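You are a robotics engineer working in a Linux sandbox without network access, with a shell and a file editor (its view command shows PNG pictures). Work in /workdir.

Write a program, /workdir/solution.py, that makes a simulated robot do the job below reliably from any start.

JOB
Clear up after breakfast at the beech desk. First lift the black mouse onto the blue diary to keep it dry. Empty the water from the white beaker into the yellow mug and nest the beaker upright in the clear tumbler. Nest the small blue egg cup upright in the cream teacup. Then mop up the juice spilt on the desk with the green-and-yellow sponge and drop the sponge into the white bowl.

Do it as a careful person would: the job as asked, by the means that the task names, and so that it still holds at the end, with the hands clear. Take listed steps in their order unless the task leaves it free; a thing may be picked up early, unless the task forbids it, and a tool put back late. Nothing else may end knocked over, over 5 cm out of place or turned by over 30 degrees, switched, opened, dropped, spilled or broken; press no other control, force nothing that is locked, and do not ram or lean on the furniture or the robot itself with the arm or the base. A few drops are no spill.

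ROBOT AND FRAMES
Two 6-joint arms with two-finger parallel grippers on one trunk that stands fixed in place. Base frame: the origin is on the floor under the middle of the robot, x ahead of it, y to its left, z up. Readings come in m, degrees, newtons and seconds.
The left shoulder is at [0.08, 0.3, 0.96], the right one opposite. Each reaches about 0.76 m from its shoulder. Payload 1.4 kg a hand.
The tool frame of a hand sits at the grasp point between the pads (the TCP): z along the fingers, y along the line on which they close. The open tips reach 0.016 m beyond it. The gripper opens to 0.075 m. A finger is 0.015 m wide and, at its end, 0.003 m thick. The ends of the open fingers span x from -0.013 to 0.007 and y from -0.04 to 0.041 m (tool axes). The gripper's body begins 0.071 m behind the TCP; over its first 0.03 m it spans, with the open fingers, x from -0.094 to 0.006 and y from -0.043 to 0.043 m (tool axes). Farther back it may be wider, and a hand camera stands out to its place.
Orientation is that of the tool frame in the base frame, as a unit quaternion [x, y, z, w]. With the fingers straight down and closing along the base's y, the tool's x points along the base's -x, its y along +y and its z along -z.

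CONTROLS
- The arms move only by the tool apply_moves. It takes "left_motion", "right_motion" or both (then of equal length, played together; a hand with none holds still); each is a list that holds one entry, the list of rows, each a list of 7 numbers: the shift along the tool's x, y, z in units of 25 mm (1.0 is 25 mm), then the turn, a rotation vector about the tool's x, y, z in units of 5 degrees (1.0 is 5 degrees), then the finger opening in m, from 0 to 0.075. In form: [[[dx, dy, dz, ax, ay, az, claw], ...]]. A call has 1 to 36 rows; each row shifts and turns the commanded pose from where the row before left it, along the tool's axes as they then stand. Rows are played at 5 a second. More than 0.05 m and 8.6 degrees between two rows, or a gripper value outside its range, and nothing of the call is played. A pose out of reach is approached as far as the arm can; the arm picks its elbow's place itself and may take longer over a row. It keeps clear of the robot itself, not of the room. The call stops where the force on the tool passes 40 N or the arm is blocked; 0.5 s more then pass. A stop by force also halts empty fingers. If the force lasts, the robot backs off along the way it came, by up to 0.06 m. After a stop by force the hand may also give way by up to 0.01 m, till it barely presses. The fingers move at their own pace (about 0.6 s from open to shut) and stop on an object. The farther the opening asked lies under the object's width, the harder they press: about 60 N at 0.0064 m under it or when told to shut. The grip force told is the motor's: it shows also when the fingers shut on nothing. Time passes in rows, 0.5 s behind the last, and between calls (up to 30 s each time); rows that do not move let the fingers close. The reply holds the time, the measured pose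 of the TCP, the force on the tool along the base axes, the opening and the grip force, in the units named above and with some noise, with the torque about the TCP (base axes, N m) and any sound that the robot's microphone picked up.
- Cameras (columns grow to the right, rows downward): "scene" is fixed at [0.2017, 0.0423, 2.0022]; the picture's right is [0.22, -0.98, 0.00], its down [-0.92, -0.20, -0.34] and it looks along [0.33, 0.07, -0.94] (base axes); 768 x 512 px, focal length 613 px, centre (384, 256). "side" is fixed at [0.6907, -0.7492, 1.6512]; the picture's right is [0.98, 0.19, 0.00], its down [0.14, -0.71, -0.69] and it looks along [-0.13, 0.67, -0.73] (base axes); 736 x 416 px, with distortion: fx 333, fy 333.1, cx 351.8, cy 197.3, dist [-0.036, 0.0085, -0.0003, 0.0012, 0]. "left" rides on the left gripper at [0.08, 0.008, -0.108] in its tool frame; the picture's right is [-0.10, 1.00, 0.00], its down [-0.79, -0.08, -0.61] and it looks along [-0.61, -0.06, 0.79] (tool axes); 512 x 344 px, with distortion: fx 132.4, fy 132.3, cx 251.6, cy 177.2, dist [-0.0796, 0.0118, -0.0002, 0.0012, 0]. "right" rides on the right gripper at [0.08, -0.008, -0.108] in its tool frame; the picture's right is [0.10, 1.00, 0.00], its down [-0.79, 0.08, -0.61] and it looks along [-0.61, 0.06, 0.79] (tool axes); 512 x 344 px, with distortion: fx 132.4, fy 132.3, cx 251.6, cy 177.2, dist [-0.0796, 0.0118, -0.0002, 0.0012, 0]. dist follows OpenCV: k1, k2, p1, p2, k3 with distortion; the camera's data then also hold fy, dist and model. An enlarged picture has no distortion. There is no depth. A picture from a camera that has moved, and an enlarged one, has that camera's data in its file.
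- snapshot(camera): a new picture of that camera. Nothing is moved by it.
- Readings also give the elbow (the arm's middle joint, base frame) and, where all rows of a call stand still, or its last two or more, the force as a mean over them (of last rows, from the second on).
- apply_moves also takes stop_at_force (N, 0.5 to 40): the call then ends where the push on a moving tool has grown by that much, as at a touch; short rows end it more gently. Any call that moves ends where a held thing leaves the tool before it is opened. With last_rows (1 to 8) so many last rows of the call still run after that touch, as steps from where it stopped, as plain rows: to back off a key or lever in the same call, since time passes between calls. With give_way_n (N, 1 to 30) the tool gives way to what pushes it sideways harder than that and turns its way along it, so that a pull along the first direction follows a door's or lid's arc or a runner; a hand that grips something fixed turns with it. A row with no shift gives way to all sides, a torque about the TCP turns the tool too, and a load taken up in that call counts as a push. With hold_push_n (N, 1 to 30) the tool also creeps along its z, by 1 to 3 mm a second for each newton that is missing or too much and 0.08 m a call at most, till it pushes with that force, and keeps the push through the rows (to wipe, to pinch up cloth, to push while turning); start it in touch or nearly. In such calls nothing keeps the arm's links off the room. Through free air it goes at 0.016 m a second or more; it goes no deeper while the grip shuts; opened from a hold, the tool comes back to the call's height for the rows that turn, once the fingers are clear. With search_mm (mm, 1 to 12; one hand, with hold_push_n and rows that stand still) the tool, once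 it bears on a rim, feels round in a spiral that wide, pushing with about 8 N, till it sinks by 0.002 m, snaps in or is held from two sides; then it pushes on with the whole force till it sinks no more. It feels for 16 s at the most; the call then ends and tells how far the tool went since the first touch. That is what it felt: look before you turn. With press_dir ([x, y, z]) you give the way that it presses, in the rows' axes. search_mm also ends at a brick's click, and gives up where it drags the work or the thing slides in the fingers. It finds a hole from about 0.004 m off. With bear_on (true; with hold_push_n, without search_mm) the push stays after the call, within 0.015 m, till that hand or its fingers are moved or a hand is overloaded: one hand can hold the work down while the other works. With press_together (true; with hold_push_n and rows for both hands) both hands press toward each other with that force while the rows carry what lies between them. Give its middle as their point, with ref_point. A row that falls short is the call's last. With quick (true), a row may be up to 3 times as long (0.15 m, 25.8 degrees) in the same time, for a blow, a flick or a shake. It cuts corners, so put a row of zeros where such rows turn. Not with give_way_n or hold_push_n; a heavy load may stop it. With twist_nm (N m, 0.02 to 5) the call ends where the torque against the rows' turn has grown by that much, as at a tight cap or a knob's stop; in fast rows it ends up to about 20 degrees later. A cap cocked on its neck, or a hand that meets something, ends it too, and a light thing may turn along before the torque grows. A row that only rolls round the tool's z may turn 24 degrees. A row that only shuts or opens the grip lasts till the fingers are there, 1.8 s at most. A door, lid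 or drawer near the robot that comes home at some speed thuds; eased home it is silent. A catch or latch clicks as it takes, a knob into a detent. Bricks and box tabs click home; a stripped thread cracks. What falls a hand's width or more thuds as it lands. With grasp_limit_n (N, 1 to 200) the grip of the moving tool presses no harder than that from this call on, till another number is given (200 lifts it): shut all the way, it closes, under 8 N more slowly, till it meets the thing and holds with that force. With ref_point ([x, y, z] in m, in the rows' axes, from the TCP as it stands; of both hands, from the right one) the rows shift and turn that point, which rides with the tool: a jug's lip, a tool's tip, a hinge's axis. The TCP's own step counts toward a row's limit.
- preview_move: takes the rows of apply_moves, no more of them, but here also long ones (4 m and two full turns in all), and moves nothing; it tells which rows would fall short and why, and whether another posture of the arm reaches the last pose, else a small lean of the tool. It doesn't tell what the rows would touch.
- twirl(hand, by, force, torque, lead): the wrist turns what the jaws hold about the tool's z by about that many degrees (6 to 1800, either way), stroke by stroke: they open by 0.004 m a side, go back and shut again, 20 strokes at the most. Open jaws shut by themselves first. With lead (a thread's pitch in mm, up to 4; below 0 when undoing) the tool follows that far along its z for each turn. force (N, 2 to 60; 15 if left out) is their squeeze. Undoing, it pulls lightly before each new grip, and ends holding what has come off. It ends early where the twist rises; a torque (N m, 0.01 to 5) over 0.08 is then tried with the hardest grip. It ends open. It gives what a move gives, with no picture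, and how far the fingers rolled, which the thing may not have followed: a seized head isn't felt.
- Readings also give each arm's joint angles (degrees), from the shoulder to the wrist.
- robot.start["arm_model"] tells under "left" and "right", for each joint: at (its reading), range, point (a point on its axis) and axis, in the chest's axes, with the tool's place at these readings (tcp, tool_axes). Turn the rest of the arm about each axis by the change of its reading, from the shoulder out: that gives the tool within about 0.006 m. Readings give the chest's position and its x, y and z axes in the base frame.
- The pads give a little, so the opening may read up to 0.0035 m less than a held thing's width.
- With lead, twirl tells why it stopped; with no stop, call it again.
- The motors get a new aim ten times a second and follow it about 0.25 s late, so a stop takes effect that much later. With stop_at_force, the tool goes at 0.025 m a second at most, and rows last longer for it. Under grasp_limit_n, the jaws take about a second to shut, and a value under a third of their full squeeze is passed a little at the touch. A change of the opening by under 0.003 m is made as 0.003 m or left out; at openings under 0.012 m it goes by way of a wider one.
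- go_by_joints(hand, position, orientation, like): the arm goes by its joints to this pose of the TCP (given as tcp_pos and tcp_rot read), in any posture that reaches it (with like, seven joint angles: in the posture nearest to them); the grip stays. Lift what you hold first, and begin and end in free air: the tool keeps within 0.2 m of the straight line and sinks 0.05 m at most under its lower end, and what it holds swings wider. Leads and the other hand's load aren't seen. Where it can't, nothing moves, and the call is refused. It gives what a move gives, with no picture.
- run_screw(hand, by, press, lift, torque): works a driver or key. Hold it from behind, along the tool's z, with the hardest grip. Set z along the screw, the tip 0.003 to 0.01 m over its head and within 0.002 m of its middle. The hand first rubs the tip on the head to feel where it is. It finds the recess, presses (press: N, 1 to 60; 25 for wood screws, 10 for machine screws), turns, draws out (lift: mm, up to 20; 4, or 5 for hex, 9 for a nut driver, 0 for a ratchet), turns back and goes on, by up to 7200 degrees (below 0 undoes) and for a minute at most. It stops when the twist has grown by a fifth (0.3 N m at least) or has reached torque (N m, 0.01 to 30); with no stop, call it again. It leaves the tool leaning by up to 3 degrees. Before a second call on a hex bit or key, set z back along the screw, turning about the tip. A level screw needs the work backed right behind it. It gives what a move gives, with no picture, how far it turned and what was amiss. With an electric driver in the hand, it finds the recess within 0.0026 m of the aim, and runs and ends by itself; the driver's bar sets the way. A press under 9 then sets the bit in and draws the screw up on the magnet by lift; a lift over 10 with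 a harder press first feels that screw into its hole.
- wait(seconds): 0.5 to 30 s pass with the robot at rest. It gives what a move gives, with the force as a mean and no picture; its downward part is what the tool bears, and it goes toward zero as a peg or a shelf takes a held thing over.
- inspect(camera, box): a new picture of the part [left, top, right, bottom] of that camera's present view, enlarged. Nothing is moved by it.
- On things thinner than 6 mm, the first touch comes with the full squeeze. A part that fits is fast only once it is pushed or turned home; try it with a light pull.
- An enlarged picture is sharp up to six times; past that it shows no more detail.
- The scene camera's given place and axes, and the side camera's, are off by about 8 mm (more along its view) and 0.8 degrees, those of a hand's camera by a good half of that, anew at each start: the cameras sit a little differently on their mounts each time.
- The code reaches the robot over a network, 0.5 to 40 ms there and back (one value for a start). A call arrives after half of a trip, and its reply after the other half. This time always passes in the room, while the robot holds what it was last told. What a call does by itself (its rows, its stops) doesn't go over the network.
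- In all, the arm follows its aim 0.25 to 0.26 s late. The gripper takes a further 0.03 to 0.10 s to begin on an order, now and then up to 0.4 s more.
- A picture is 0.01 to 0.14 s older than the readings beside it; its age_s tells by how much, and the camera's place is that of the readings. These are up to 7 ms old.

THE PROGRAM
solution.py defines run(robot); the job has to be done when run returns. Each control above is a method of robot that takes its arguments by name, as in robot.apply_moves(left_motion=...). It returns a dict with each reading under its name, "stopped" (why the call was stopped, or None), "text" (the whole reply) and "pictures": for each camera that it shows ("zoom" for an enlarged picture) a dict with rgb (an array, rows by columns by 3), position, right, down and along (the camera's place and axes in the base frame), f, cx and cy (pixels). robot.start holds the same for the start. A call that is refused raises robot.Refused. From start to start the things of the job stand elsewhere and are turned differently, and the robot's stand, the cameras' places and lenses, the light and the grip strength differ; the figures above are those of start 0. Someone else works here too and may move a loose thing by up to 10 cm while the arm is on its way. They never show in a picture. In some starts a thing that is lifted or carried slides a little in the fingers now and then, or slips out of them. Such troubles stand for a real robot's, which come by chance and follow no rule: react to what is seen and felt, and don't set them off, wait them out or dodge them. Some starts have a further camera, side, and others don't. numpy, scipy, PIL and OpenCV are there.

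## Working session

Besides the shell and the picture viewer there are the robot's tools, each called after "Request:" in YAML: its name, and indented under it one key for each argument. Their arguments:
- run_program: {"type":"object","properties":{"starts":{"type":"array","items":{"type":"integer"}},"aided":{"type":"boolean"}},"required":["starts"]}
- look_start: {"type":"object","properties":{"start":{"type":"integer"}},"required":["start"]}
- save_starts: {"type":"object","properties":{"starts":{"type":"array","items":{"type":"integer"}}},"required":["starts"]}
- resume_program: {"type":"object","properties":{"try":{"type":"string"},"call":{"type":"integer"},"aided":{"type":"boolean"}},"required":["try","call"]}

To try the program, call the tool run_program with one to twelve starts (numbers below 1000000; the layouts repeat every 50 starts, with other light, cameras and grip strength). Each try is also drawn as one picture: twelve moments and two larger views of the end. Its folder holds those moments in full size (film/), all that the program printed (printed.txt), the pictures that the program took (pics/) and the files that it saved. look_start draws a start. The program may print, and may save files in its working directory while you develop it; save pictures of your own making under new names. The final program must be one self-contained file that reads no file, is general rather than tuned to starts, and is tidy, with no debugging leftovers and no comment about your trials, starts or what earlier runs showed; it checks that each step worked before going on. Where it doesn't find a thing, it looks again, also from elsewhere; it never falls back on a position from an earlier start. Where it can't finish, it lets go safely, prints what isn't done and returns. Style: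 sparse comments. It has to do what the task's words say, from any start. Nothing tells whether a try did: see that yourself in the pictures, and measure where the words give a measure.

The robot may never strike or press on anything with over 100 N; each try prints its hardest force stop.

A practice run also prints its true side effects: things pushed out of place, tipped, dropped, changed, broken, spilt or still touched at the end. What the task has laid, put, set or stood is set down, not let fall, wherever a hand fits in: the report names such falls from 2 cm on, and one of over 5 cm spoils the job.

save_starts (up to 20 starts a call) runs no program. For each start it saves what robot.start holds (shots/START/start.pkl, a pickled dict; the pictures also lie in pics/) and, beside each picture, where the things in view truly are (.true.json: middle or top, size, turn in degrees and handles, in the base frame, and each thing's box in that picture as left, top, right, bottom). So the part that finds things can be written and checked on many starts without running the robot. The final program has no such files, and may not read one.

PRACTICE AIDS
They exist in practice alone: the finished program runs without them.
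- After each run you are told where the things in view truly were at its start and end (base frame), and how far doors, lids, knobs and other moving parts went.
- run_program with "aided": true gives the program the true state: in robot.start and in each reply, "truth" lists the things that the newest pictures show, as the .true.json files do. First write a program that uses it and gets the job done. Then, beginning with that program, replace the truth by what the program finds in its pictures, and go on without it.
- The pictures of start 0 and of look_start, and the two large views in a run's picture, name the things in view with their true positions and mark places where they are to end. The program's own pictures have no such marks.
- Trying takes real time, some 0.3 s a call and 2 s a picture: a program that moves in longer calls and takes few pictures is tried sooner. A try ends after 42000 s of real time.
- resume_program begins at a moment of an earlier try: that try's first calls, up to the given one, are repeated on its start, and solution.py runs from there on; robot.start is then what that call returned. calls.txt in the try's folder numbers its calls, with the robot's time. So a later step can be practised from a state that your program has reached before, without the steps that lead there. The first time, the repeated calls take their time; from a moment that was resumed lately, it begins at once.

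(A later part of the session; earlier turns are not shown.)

Request:
run_program:
  starts: [39,23,4,7,31,89]
  aided: true

```text
start 39: the program ran to its end; ended at 257 s after 208 calls; force stops 0; side effects: none; picture: runs/019_start39/film.png
truly, at the start (base frame, m): computer mouse middle [0.686, -0.256, 0.81], turned 1.0 degrees; diary middle [0.575, -0.487, 0.8], turned 2.0 degrees; tape water cup middle [0.645, 0.054, 0.835], turned -89.0 degrees; mug middle [0.695, -0.079, 0.837], turned 88.0 degrees; tumbler middle [0.544, 0.045, 0.836], turned -94.0 degrees; egg cup middle [0.585, -0.363, 0.821], turned -76.0 degrees; teacup middle [0.558, -0.137, 0.821], turned -89.0 degrees; sponge middle [0.726, 0.257, 0.806]; cereal bowl middle [0.572, 0.528, 0.824], turned -96.0 degrees; audio lead middle [0.776, -0.401, 0.792]; keyboard minus key middle [0.801, -0.233, 0.82], slid to -0.0 (shut 0.0, open 0.002); keyboard plus key middle [0.801, -0.193, 0.82], slid to -0.0 (shut 0.0, open 0.002); keyboard right key middle [0.829, -0.233, 0.82], slid to -0.0 (shut 0.0, open 0.002); keyboard left key middle [0.829, -0.193, 0.82], slid to -0.0 (shut 0.0, open 0.002)
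truly, at the end (base frame, m): computer mouse middle [0.686, -0.256, 0.81], turned 1.0 degrees; diary middle [0.575, -0.487, 0.8], turned 2.0 degrees; tape water cup middle [0.634, 0.068, 0.835], turned -97.0 degrees; mug middle [0.695, -0.079, 0.837], turned 88.0 degrees; tumbler middle [0.544, 0.045, 0.836], turned -94.0 degrees; egg cup middle [0.585, -0.363, 0.821], turned -76.0 degrees; teacup middle [0.558, -0.137, 0.821], turned -89.0 degrees; sponge middle [0.726, 0.257, 0.806]; cereal bowl middle [0.572, 0.528, 0.824], turned -96.0 degrees; keyboard space key middle [0.793, 0.032, 0.818], slid to -0.0 (shut 0.0, open 0.002); keyboard key c middle [0.818, 0.077, 0.818], slid to -0.0 (shut 0.0, open 0.002); keyboard key v middle [0.818, 0.057, 0.818], slid to -0.0 (shut 0.0, open 0.002); keyboard key x middle [0.818, 0.096, 0.817], slid to -0.0 (shut 0.0, open 0.002); keyboard key b middle [0.818, 0.038, 0.818], slid to -0.0 (shut 0.0, open 0.002); keyboard key y middle [0.818, 0.116, 0.817], slid to -0.0 (shut 0.0, open 0.002); keyboard key n middle [0.818, 0.018, 0.818], slid to -0.0 (shut 0.0, open 0.002)
truly, parts that move: keyboard minus key slides from 0 (shut) to 2 (open) mm: -0 at the start, -0 to -0 on the way, -0 at the end; keyboard plus key slides from 0 (shut) to 2 (open) mm: -0 at the start, -0 to -0 on the way, -0 at the end; keyboard right key slides from 0 (shut) to 2 (open) mm: -0 at the start, -0 to -0 on the way, -0 at the end; keyboard left key slides from 0 (shut) to 2 (open) mm: -0 at the start, -0 to -0 on the way, -0 at the end; keyboard key y slides from 0 (shut) to 2 (open) mm: -0 at the start, -0 to -0 on the way, -0 at the end; keyboard key x slides from 0 (shut) to 2 (open) mm: -0 at the start, -0 to -0 on the way, -0 at the end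; keyboard key a slides from 0 (shut) to 2 (open) mm: -0 at the start, -0 to -0 on the way, -0 at the end; keyboard key c slides from 0 (shut) to 2 (open) mm: -0 at the start, -0 to -0 on the way, -0 at the end
S30 D30 S55 D55 S30 D30 S55 D55 S30 D30 S55 D55
sim 257 real 1820

start 23: the program ran to its end; ended at 241 s after 224 calls; force stops 0; side effects: none; picture: runs/019_start23/film.png
truly, at the start (base frame, m): computer mouse middle [0.708, -0.189, 0.81], turned -176.0 degrees; diary middle [0.575, -0.387, 0.8], turned 2.0 degrees; tape water cup middle [0.603, 0.147, 0.835], turned 173.0 degrees; mug middle [0.656, 0.03, 0.837], turned 92.0 degrees; tumbler middle [0.564, 0.248, 0.836], turned 23.0 degrees; egg cup middle [0.559, -0.236, 0.821], turned 21.0 degrees; teacup middle [0.568, -0.122, 0.821], turned 67.0 degrees; sponge middle [0.765, 0.346, 0.806]; cereal bowl middle [0.679, 0.554, 0.824], turned -165.0 degrees; audio lead middle [0.776, -0.301, 0.792]; keyboard space key middle [0.793, 0.132, 0.818], slid to -0.0 (shut 0.0, open 0.002); keyboard key y middle [0.818, 0.216, 0.817], slid to -0.0 (shut 0.0, open 0.002); keyboard key x middle [0.818, 0.196, 0.817], slid to -0.0 (shut 0.0, open 0.002); keyboard minus key middle [0.801, -0.133, 0.82], slid to -0.0 (shut 0.0, open 0.002); keyboard key c middle [0.818, 0.177, 0.818], slid to -0.0 (shut 0.0, open 0.002); keyboard key v middle [0.818, 0.157, 0.818], slid to -0.0 (shut 0.0, open 0.002)
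truly, at the end (base frame, m): computer mouse middle [0.708, -0.189, 0.81], turned -176.0 degrees; diary middle [0.575, -0.387, 0.8], turned 2.0 degrees; tape water cup middle [0.612, 0.142, 0.835], turned 171.0 degrees; mug middle [0.656, 0.03, 0.837], turned 92.0 degrees; tumbler middle [0.564, 0.248, 0.836], turned 23.0 degrees; egg cup middle [0.559, -0.236, 0.821], turned 21.0 degrees; teacup middle [0.568, -0.122, 0.821], turned 67.0 degrees; sponge middle [0.765, 0.346, 0.806]; cereal bowl middle [0.679, 0.554, 0.824], turned -165.0 degrees; keyboard space key middle [0.793, 0.132, 0.818], slid to -0.0 (shut 0.0, open 0.002); keyboard key b middle [0.818, 0.138, 0.818], slid to -0.0 (shut 0.0, open 0.002); keyboard key v middle [0.818, 0.157, 0.818], slid to -0.0 (shut 0.0, open 0.002); keyboard key n middle [0.818, 0.118, 0.818], slid to -0.0 (shut 0.0, open 0.002); keyboard key c middle [0.818, 0.177, 0.818], slid to -0.0 (shut 0.0, open 0.002); keyboard key m middle [0.818, 0.099, 0.818], slid to -0.0 (shut 0.0, open 0.002); keyboard key x middle [0.818, 0.196, 0.817], slid to -0.0 (shut 0.0, open 0.002)
truly, parts that move: keyboard space key slides from 0 (shut) to 2 (open) mm: -0 at the start, -0 to -0 on the way, -0 at the end; keyboard key y slides from 0 (shut) to 2 (open) mm: -0 at the start, -0 to -0 on the way, -0 at the end; keyboard key x slides from 0 (shut) to 2 (open) mm: -0 at the start, -0 to -0 on the way, -0 at the end; keyboard minus key slides from 0 (shut) to 2 (open) mm: -0 at the start, -0 to -0 on the way, -0 at the end; keyboard key c slides from 0 (shut) to 2 (open) mm: -0 at the start, -0 to -0 on the way, -0 at the end; keyboard key v slides from 0 (shut) to 2 (open) mm: -0 at the start, -0 to -0 on the way, -0 at the end; keyboard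 key a slides from 0 (shut) to 2 (open) mm: -0 at the start, -0 to -0 on the way, -0 at the end; keyboard key s slides from 0 (shut) to 2 (open) mm: -0 at the start, -0 to -0 on the way, -0 at the end
S30 D30 S55 D55 S30 D30 SLIP S55 D55 S30 D30 S55 D55
sim 240 real 1787

start 4: the program ran to its end; ended at 237 s after 214 calls; force stops 0; side effects: none; picture: runs/019_start4/film.png
truly, at the start (base frame, m): computer mouse middle [0.652, -0.368, 0.81], turned -71.0 degrees; diary middle [0.575, -0.487, 0.8], turned 2.0 degrees; tape water cup middle [0.613, 0.055, 0.835], turned -16.0 degrees; mug middle [0.639, -0.041, 0.837], turned -2.0 degrees; tumbler middle [0.587, 0.153, 0.836], turned -79.0 degrees; egg cup middle [0.536, -0.359, 0.821], turned -106.0 degrees; teacup middle [0.622, -0.203, 0.821], turned 105.0 degrees; sponge middle [0.748, 0.241, 0.806]; cereal bowl middle [0.64, 0.53, 0.824], turned 24.0 degrees; audio lead middle [0.776, -0.401, 0.792]; keyboard minus key middle [0.801, -0.233, 0.82], slid to -0.0 (shut 0.0, open 0.002); keyboard plus key middle [0.801, -0.193, 0.82], slid to -0.0 (shut 0.0, open 0.002); keyboard right key middle [0.829, -0.233, 0.82], slid to -0.0 (shut 0.0, open 0.002); keyboard left key middle [0.829, -0.193, 0.82], slid to -0.0 (shut 0.0, open 0.002)
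truly, at the end (base frame, m): computer mouse middle [0.652, -0.368, 0.81], turned -71.0 degrees; diary middle [0.575, -0.487, 0.8], turned 2.0 degrees; tape water cup middle [0.615, 0.063, 0.835], turned -20.0 degrees; mug middle [0.639, -0.041, 0.837], turned -2.0 degrees; tumbler middle [0.587, 0.153, 0.836], turned -79.0 degrees; egg cup middle [0.536, -0.359, 0.821], turned -106.0 degrees; teacup middle [0.622, -0.203, 0.821], turned 105.0 degrees; sponge middle [0.748, 0.241, 0.806]; cereal bowl middle [0.64, 0.53, 0.824], turned 24.0 degrees; keyboard space key middle [0.793, 0.032, 0.818], slid to -0.0 (shut 0.0, open 0.002); keyboard key v middle [0.818, 0.057, 0.818], slid to -0.0 (shut 0.0, open 0.002); keyboard key c middle [0.818, 0.077, 0.818], slid to -0.0 (shut 0.0, open 0.002); keyboard key b middle [0.818, 0.038, 0.818], slid to -0.0 (shut 0.0, open 0.002); keyboard key x middle [0.818, 0.096, 0.817], slid to -0.0 (shut 0.0, open 0.002); keyboard key n middle [0.818, 0.018, 0.818], slid to -0.0 (shut 0.0, open 0.002); keyboard key y middle [0.818, 0.116, 0.817], slid to -0.0 (shut 0.0, open 0.002)
truly, parts that move: keyboard minus key slides from 0 (shut) to 2 (open) mm: -0 at the start, -0 to -0 on the way, -0 at the end; keyboard plus key slides from 0 (shut) to 2 (open) mm: -0 at the start, -0 to -0 on the way, -0 at the end; keyboard right key slides from 0 (shut) to 2 (open) mm: -0 at the start, -0 to -0 on the way, -0 at the end; keyboard left key slides from 0 (shut) to 2 (open) mm: -0 at the start, -0 to -0 on the way, -0 at the end; keyboard key y slides from 0 (shut) to 2 (open) mm: -0 at the start, -0 to -0 on the way, -0 at the end; keyboard key x slides from 0 (shut) to 2 (open) mm: -0 at the start, -0 to -0 on the way, -0 at the end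; keyboard key c slides from 0 (shut) to 2 (open) mm: -0 at the start, -0 to -0 on the way, -0 at the end; keyboard key a slides from 0 (shut) to 2 (open) mm: -0 at the start, -0 to -0 on the way, -0 at the end
S30 D30 S55 D55 S30 D30 S55 D55 S30 D30 S55 D55
sim 237 real 1741

start 7: the program ran to its end; ended at 286 s after 184 calls; force stops 0; side effects: tape water cup is still touched; picture: runs/019_start7/film.png
truly, at the start (base frame, m): computer mouse middle [0.64, -0.26, 0.81], turned -90.0 degrees; diary middle [0.525, -0.387, 0.8], turned 2.0 degrees; tape water cup middle [0.652, 0.035, 0.835], turned 92.0 degrees; mug middle [0.541, 0.036, 0.837], turned -122.0 degrees; tumbler middle [0.552, 0.242, 0.836], turned 113.0 degrees; egg cup middle [0.646, -0.177, 0.821], turned -142.0 degrees; teacup middle [0.501, -0.145, 0.821], turned -81.0 degrees; sponge middle [0.658, 0.264, 0.806]; cereal bowl middle [0.591, 0.58, 0.824], turned 85.0 degrees; audio lead middle [0.726, -0.301, 0.792]; keyboard key y middle [0.768, 0.216, 0.817], slid to -0.0 (shut 0.0, open 0.002); keyboard space key middle [0.743, 0.132, 0.818], slid to -0.0 (shut 0.0, open 0.002); keyboard key x middle [0.768, 0.196, 0.817], slid to -0.0 (shut 0.0, open 0.002); keyboard minus key middle [0.751, -0.133, 0.82], slid to -0.0 (shut 0.0, open 0.002); keyboard key c middle [0.768, 0.177, 0.818], slid to -0.0 (shut 0.0, open 0.002); keyboard key v middle [0.768, 0.157, 0.818], slid to -0.0 (shut 0.0, open 0.002)
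truly, at the end (base frame, m): computer mouse middle [0.64, -0.26, 0.81], turned -90.0 degrees; diary middle [0.525, -0.387, 0.8], turned 2.0 degrees; tape water cup middle [0.654, 0.038, 0.911], turned 90.0 degrees; mug middle [0.558, 0.082, 0.837], turned -121.0 degrees; tumbler middle [0.552, 0.242, 0.836], turned 113.0 degrees; egg cup middle [0.646, -0.177, 0.821], turned -142.0 degrees; teacup middle [0.501, -0.145, 0.821], turned -81.0 degrees; sponge middle [0.658, 0.264, 0.806]; cereal bowl middle [0.591, 0.58, 0.824], turned 85.0 degrees; keyboard space key middle [0.743, 0.132, 0.818], slid to -0.0 (shut 0.0, open 0.002); keyboard key m middle [0.768, 0.099, 0.818], slid to -0.0 (shut 0.0, open 0.002); keyboard key n middle [0.768, 0.118, 0.818], slid to -0.0 (shut 0.0, open 0.002); keyboard key l middle [0.791, 0.067, 0.819], slid to -0.0 (shut 0.0, open 0.002); keyboard key k middle [0.791, 0.086, 0.818], slid to -0.0 (shut 0.0, open 0.002); keyboard middle [0.786, 0.042, 0.803], turned -90.0 degrees; keyboard key b middle [0.768, 0.138, 0.818], slid to -0.0 (shut 0.0, open 0.002)
truly, parts that move: keyboard key y slides from 0 (shut) to 2 (open) mm: -0 at the start, -0 to -0 on the way, -0 at the end; keyboard space key slides from 0 (shut) to 2 (open) mm: -0 at the start, -0 to -0 on the way, -0 at the end; keyboard key x slides from 0 (shut) to 2 (open) mm: -0 at the start, -0 to -0 on the way, -0 at the end; keyboard minus key slides from 0 (shut) to 2 (open) mm: -0 at the start, -0 to -0 on the way, -0 at the end; keyboard key c slides from 0 (shut) to 2 (open) mm: -0 at the start, -0 to -0 on the way, -0 at the end; keyboard key v slides from 0 (shut) to 2 (open) mm: -0 at the start, -0 to -0 on the way, -0 at the end; keyboard plus key slides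 from 0 (shut) to 2 (open) mm: -0 at the start, -0 to -0 on the way, -0 at the end; keyboard right key slides from 0 (shut) to 2 (open) mm: -0 at the start, -0 to -0 on the way, -0 at the end
(the beaker is not where i) D30 S55 D55 S30 D30 S55 D55 S30 D30 (the left hand was stopped) (the left hand was stopped) (the left hand was stopped)
sim 286 real 2107

start 31: the program ran to its end; ended at 240 s after 218 calls; force stops 0; side effects: none; picture: runs/019_start31/film.png
truly, at the start (base frame, m): computer mouse middle [0.684, -0.289, 0.81], turned 76.0 degrees; diary middle [0.575, -0.437, 0.8], turned 2.0 degrees; tape water cup middle [0.683, 0.144, 0.835], turned -6.0 degrees; mug middle [0.676, -0.009, 0.837], turned -106.0 degrees; tumbler middle [0.567, 0.127, 0.836], turned -62.0 degrees; egg cup middle [0.53, -0.278, 0.821], turned -89.0 degrees; teacup middle [0.656, -0.161, 0.821], turned -137.0 degrees; sponge middle [0.698, 0.268, 0.806]; cereal bowl middle [0.587, 0.565, 0.824], turned 173.0 degrees; audio lead middle [0.776, -0.351, 0.792]; keyboard minus key middle [0.801, -0.183, 0.82], slid to -0.0 (shut 0.0, open 0.002); keyboard plus key middle [0.801, -0.143, 0.82], slid to -0.0 (shut 0.0, open 0.002); keyboard key y middle [0.818, 0.166, 0.817], slid to -0.0 (shut 0.0, open 0.002); keyboard right key middle [0.829, -0.183, 0.82], slid to -0.0 (shut 0.0, open 0.002)
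truly, at the end (base frame, m): computer mouse middle [0.684, -0.289, 0.81], turned 76.0 degrees; diary middle [0.575, -0.437, 0.8], turned 2.0 degrees; tape water cup middle [0.676, 0.141, 0.835], turned -8.0 degrees; mug middle [0.676, -0.009, 0.837], turned -106.0 degrees; tumbler middle [0.567, 0.127, 0.836], turned -62.0 degrees; egg cup middle [0.53, -0.278, 0.821], turned -89.0 degrees; teacup middle [0.656, -0.161, 0.821], turned -137.0 degrees; sponge middle [0.698, 0.268, 0.806]; cereal bowl middle [0.587, 0.565, 0.824], turned 173.0 degrees; keyboard space key middle [0.793, 0.082, 0.818], slid to -0.0 (shut 0.0, open 0.002); keyboard key x middle [0.818, 0.146, 0.817], slid to -0.0 (shut 0.0, open 0.002); keyboard key c middle [0.818, 0.127, 0.818], slid to -0.0 (shut 0.0, open 0.002); keyboard key y middle [0.818, 0.166, 0.817], slid to -0.0 (shut 0.0, open 0.002); keyboard key v middle [0.818, 0.107, 0.818], slid to -0.0 (shut 0.0, open 0.002); keyboard key b middle [0.818, 0.088, 0.818], slid to -0.0 (shut 0.0, open 0.002); keyboard key n middle [0.818, 0.068, 0.818], slid to -0.0 (shut 0.0, open 0.002)
truly, parts that move: keyboard minus key slides from 0 (shut) to 2 (open) mm: -0 at the start, -0 to -0 on the way, -0 at the end; keyboard plus key slides from 0 (shut) to 2 (open) mm: -0 at the start, -0 to -0 on the way, -0 at the end; keyboard key y slides from 0 (shut) to 2 (open) mm: -0 at the start, -0 to -0 on the way, -0 at the end; keyboard right key slides from 0 (shut) to 2 (open) mm: -0 at the start, -0 to -0 on the way, -0 at the end; keyboard key x slides from 0 (shut) to 2 (open) mm: -0 at the start, -0 to -0 on the way, -0 at the end; keyboard key c slides from 0 (shut) to 2 (open) mm: -0 at the start, -0 to -0 on the way, -0 at the end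; keyboard space key slides from 0 (shut) to 2 (open) mm: -0 at the start, -0 to -0 on the way, -0 at the end; keyboard key a slides from 0 (shut) to 2 (open) mm: -0 at the start, -0 to -0 on the way, -0 at the end
S30 D30 S55 D55 S30 D30 S55 D55 S30 D30 S55 D55
sim 240 real 1698

start 89: the program ran to its end; ended at 303 s after 252 calls; force stops 0; side effects: none; picture: runs/019_start89/film.png
truly, at the start (base frame, m): computer mouse middle [0.686, -0.256, 0.81], turned 1.0 degrees; diary middle [0.575, -0.487, 0.8], turned 2.0 degrees; tape water cup middle [0.645, 0.054, 0.835], turned -89.0 degrees; mug middle [0.695, -0.079, 0.837], turned 88.0 degrees; tumbler middle [0.544, 0.045, 0.836], turned -94.0 degrees; egg cup middle [0.585, -0.363, 0.821], turned -76.0 degrees; teacup middle [0.558, -0.137, 0.821], turned -89.0 degrees; sponge middle [0.726, 0.257, 0.806]; cereal bowl middle [0.572, 0.528, 0.824], turned -96.0 degrees; audio lead middle [0.776, -0.401, 0.792]; keyboard minus key middle [0.801, -0.233, 0.82], slid to -0.0 (shut 0.0, open 0.002); keyboard plus key middle [0.801, -0.193, 0.82], slid to -0.0 (shut 0.0, open 0.002); keyboard right key middle [0.829, -0.233, 0.82], slid to -0.0 (shut 0.0, open 0.002); keyboard left key middle [0.829, -0.193, 0.82], slid to -0.0 (shut 0.0, open 0.002); amplifier middle [0.684, 0.59, 0.696], turned -90.0 degrees
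truly, at the end (base frame, m): computer mouse middle [0.686, -0.256, 0.81], turned 1.0 degrees; diary middle [0.575, -0.487, 0.8], turned 2.0 degrees; tape water cup middle [0.616, 0.094, 0.835], turned -92.0 degrees; mug middle [0.695, -0.079, 0.837], turned 88.0 degrees; tumbler middle [0.541, 0.095, 0.836], turned -107.0 degrees; egg cup middle [0.585, -0.363, 0.821], turned -76.0 degrees; teacup middle [0.558, -0.137, 0.821], turned -89.0 degrees; sponge middle [0.726, 0.257, 0.806]; cereal bowl middle [0.572, 0.528, 0.824], turned -96.0 degrees; keyboard space key middle [0.793, 0.032, 0.818], slid to -0.0 (shut 0.0, open 0.002); keyboard key x middle [0.818, 0.096, 0.817], slid to -0.0 (shut 0.0, open 0.002); keyboard key y middle [0.818, 0.116, 0.817], slid to -0.0 (shut 0.0, open 0.002); keyboard key c middle [0.818, 0.077, 0.818], slid to -0.0 (shut 0.0, open 0.002); keyboard key v middle [0.818, 0.057, 0.818], slid to -0.0 (shut 0.0, open 0.002); keyboard key b middle [0.818, 0.038, 0.818], slid to -0.0 (shut 0.0, open 0.002); keyboard key n middle [0.818, 0.018, 0.818], slid to -0.0 (shut 0.0, open 0.002)
truly, parts that move: keyboard minus key slides from 0 (shut) to 2 (open) mm: -0 at the start, -0 to -0 on the way, -0 at the end; keyboard plus key slides from 0 (shut) to 2 (open) mm: -0 at the start, -0 to -0 on the way, -0 at the end; keyboard right key slides from 0 (shut) to 2 (open) mm: -0 at the start, -0 to -0 on the way, -0 at the end; keyboard left key slides from 0 (shut) to 2 (open) mm: -0 at the start, -0 to -0 on the way, -0 at the end; keyboard key y slides from 0 (shut) to 2 (open) mm: -0 at the start, -0 to -0 on the way, -0 at the end; keyboard key x slides from 0 (shut) to 2 (open) mm: -0 at the start, -0 to -0 on the way, -0 at the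 end; keyboard key c slides from 0 (shut) to 2 (open) mm: -0 at the start, -0 to -0 on the way, -0 at the end; keyboard key a slides from 0 (shut) to 2 (open) mm: -0 at the start, -0 to -0 on the way, -0 at the end
S30 D30 S55 D55 S30 D30 S55 D55 S30 D30 S55 D55
sim 303 real 2389
```

```bash
cd /workdir && grep -n -B8 -A6 "was stopped" runs/019_start7/log.txt | cut -c1-260 | head -70; sed -n 1,22p runs/019_start7/log.txt | cut -c1-220
```

```text
141- 249.1 look044 l d[ 0. -0. -0.] r[-0.  0. -0.] f[0. 0.] 
142- 250.2   move l 1 [648.2  25.  873.5] [-11.1  55.    0. ] err [ 0.2 -1.7  3.5] 0.6 F [-5.9  3.4  0.9]
143- 250.2 look045 l d[ 0. -0. -0.] r[-0.  0. -0.] f[0. 0.] 
144- 252.8   grip l 0.0 -> 61.9 F 27.9
145- 252.8 cycle 9 1 30 [ 2.4 -0.4 87.5]
146- 254.6   move l 1 [648.9  24.1 907.5] [-11.1  55.5  -0.3] err [ -6.3   2.3 -17.4] 2.5 F [12.8 -5.9 -2.2]
147- 267.0   move l 1 [648.9  24.1 977.5] [-11.1  55.    0. ] err [ 0.2 -2.   2.6] 0.7 F [-2.3  1.3 -0.1]
148- 267.0 look046 l d[ 2.4 -0.7  2. ] r[-0.  -0.2  0.2] held[-11.1  -0.3  83.3][ 0.4 -1.8 -0.4] w61.9 bea:0.61/63 bea:1.00/54 egg:0.37/55 mou:0.88/16
149: 277.3 !! Trouble the left hand was stopped: out of reach
150- 277.3   move l 1 [648.9  24.1 897.5] [-11.1  55.    0. ] err [-1.8  0.3 43.3] 4.1 F [ 23.3 -11.6  10.4]
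151: 281.1 !! Trouble the left hand was stopped: out of reach
152- 281.1   move l 3 [310. 320. 970.] [-0.  51.2  1.4] err [ 334.2 -295.1  -30.6] 11.3 F [18.6 -9.9  5. ]
153- 281.1 survey047 [] wet 835 missing ['beaker'] dia(520,-400,4) bow(588,571) tea(495,-144) mug(564,88) tum(548,233) egg(642,-188) mou(636,-272,0) spo(655,255,91)
154: 286.3 !! Trouble the left hand was stopped: out of reach
155- 286.3   move l 3 [310. 320. 970.] [-0.  50.4  1.5] err [ 327.2 -292.   -13. ] 11.3 F [18.5 -9.   4.1]
156- 286.3 survey048 [] wet 835 missing ['beaker'] dia(520,-400,4) bow(588,571) tea(495,-144) mug(564,88) tum(548,233) egg(642,-188) mou(636,-272,0) spo(655,255,91)
157- 286.3 {'apply_moves': [118, 1960], 'snapshots': [3, 41], 'inspects': [18, 22], 'inspectl': [43, 56], 'inspectr': [2, 4]}
   2.0   move l 1 [300. 300. 960.] [-0. 15.  0.] err [0.  0.6 2.1] 0.6 F [-0.5  0.2  0.2]
   3.7   move r 1 [ 300. -300.  960.] [-0. 15.  0.] err [-0.6 -1.   1.2] 0.3 F [ 3.5  0.6 -0.3]
   3.7 survey001 [] wet 835 missing [] dia(520,-400,4) bow(588,571) tea(495,-144) mug(546,41) tum(548,233) bea(648,25) egg(642,-188) mou(636,-272,0) spo(655,255,91)
   3.7 survey002 [] wet 835 missing [] dia(520,-400,4) bow(588,571) tea(495,-144) mug(546,41) tum(548,233) bea(648,25) egg(642,-188) mou(636,-272,0) spo(655,255,91)
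  15.3   move l 1 [450. 320. 925.] [-0.  5.  0.] err [-1.2 -0.4 -3.2] 0.9 F [-10.6  -2.   -1.8]
  17.3   move l 1 [ 530.  240. 1000.] [-8. 30.  0.] err [-0.4  0.4 -0.2] 0.5 F [-1.5  1.8 -2.6]
  17.3 look003 l d[-6.4 -7.5  3.4] r[ 3.5 -2.8 -2.4] mug:0.94/35 spo:0.81/31 bea:0.86/21 bow:1.00/46 tea:0.61/28 egg:1.00/20 mou:0.28/18 dia:1.00/19 tum:0.90/90
  20.4   move l 3 [300. 300. 960.] [-0. 15.  0.] err [ 2.1 -0.6  1.5] 0.5 F [ 3.3 -1.3  2. ]
  22.9   move r 1 [ 450. -290.  925.] [-0.  5.  0.] err [ 0.7  1.2 -1.6] 0.3 F [-5.9 -1.7 -1.5]
  24.8   move r 1 [ 530. -240. 1000.] [ 8. 30.  0.] err [-0.1  1.2 -3.4] 0.6 F [ 1.8  0.3 -1.4]
  24.8 look004 r d[ 3.4 -1.3 -0.6] r[ 1.4  0.3 -1.4] tea:1.00/55 mou:0.97/27 egg:0.95/21 mug:0.95/47 bea:0.97/29 spo:0.81/17 dia:0.98/75 tum:0.57/45
  28.1   move r 3 [ 300. -300.  960.] [-0. 15.  0.] err [ 1.3 -0.9  1.6] 0.6 F [4.  0.9 1.4]
  34.3   move l 3 [642.3  28.7 928.5] [-32.1  55.    0. ] err [ 0.1  1.5 -2.5] 0.4 F [-7.7  2.7 -1.1]
  34.3 !! Trouble the beaker is not where it was
  34.3 look005 l d[ 0.4 -0.   0.4] r[-0.5  0.4  0.2] f[0. 0.] mug:0.31/53 bea:0.48/50 egg:0.96/16 dia:0.88/27
  38.5   move l 3 [300. 300. 960.] [-0. 15.  0.] err [-0.9 -0.6  2.6] 0.4 F [ 4.5 -0.4  1.6]
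  38.5 survey006 [] wet 835 missing [] dia(520,-400,4) bow(588,571) tea(495,-144) mug(564,88) tum(548,233) bea(648,25) egg(642,-188) mou(636,-272,0) spo(655,255,91)
  48.1   move l 3 [641.3  26.4 928.5] [-11.1  55.    0. ] err [ 1.2 -0.1 -2.1] 0.4 F [-11.6   5.5  -1.2]
  48.1 look007 l d[-0.3  0.1 -1.4] r[-0.2 -0.1  0.4] f[-2.  -0.3] mug:0.98/43 bea:0.99/43 egg:0.37/45 mou:0.86/21
  49.7   move l 1 [639.4  26.1 905.5] [-11.1  55.   -0. ] err [-0.9 -1.  -3. ] 0.6 F [3.  0.3 1.1]
  49.7 look008 l d[-0.6 -0.2 -1.1] r[-0.1 -0.8 -0. ] f[0.3 0.2] mug:0.73/42 bea:0.99/23 egg:0.66/30 mou:0.96/26
  51.4   move l 1 [648.2  25.  873.5] [-11.1  55.    0. ] err [-0.1  0.2 -0.3] 0.2 F [-7.   3.3  0.1]
```

```bash
cd /workdir; ls; wc -l src/*.py
```

```text
build.py
exp
lib
pics
runs
shots
solution.py
src
src_017
start0
tools
view
   63 src/a_base.py
  112 src/b_shapes.py
  296 src/c_view.py
  118 src/d_arm.py
  264 src/e_survey.py
  272 src/f_hand.py
  321 src/g_plan.py
  481 src/h_job.py
 1927 total
```

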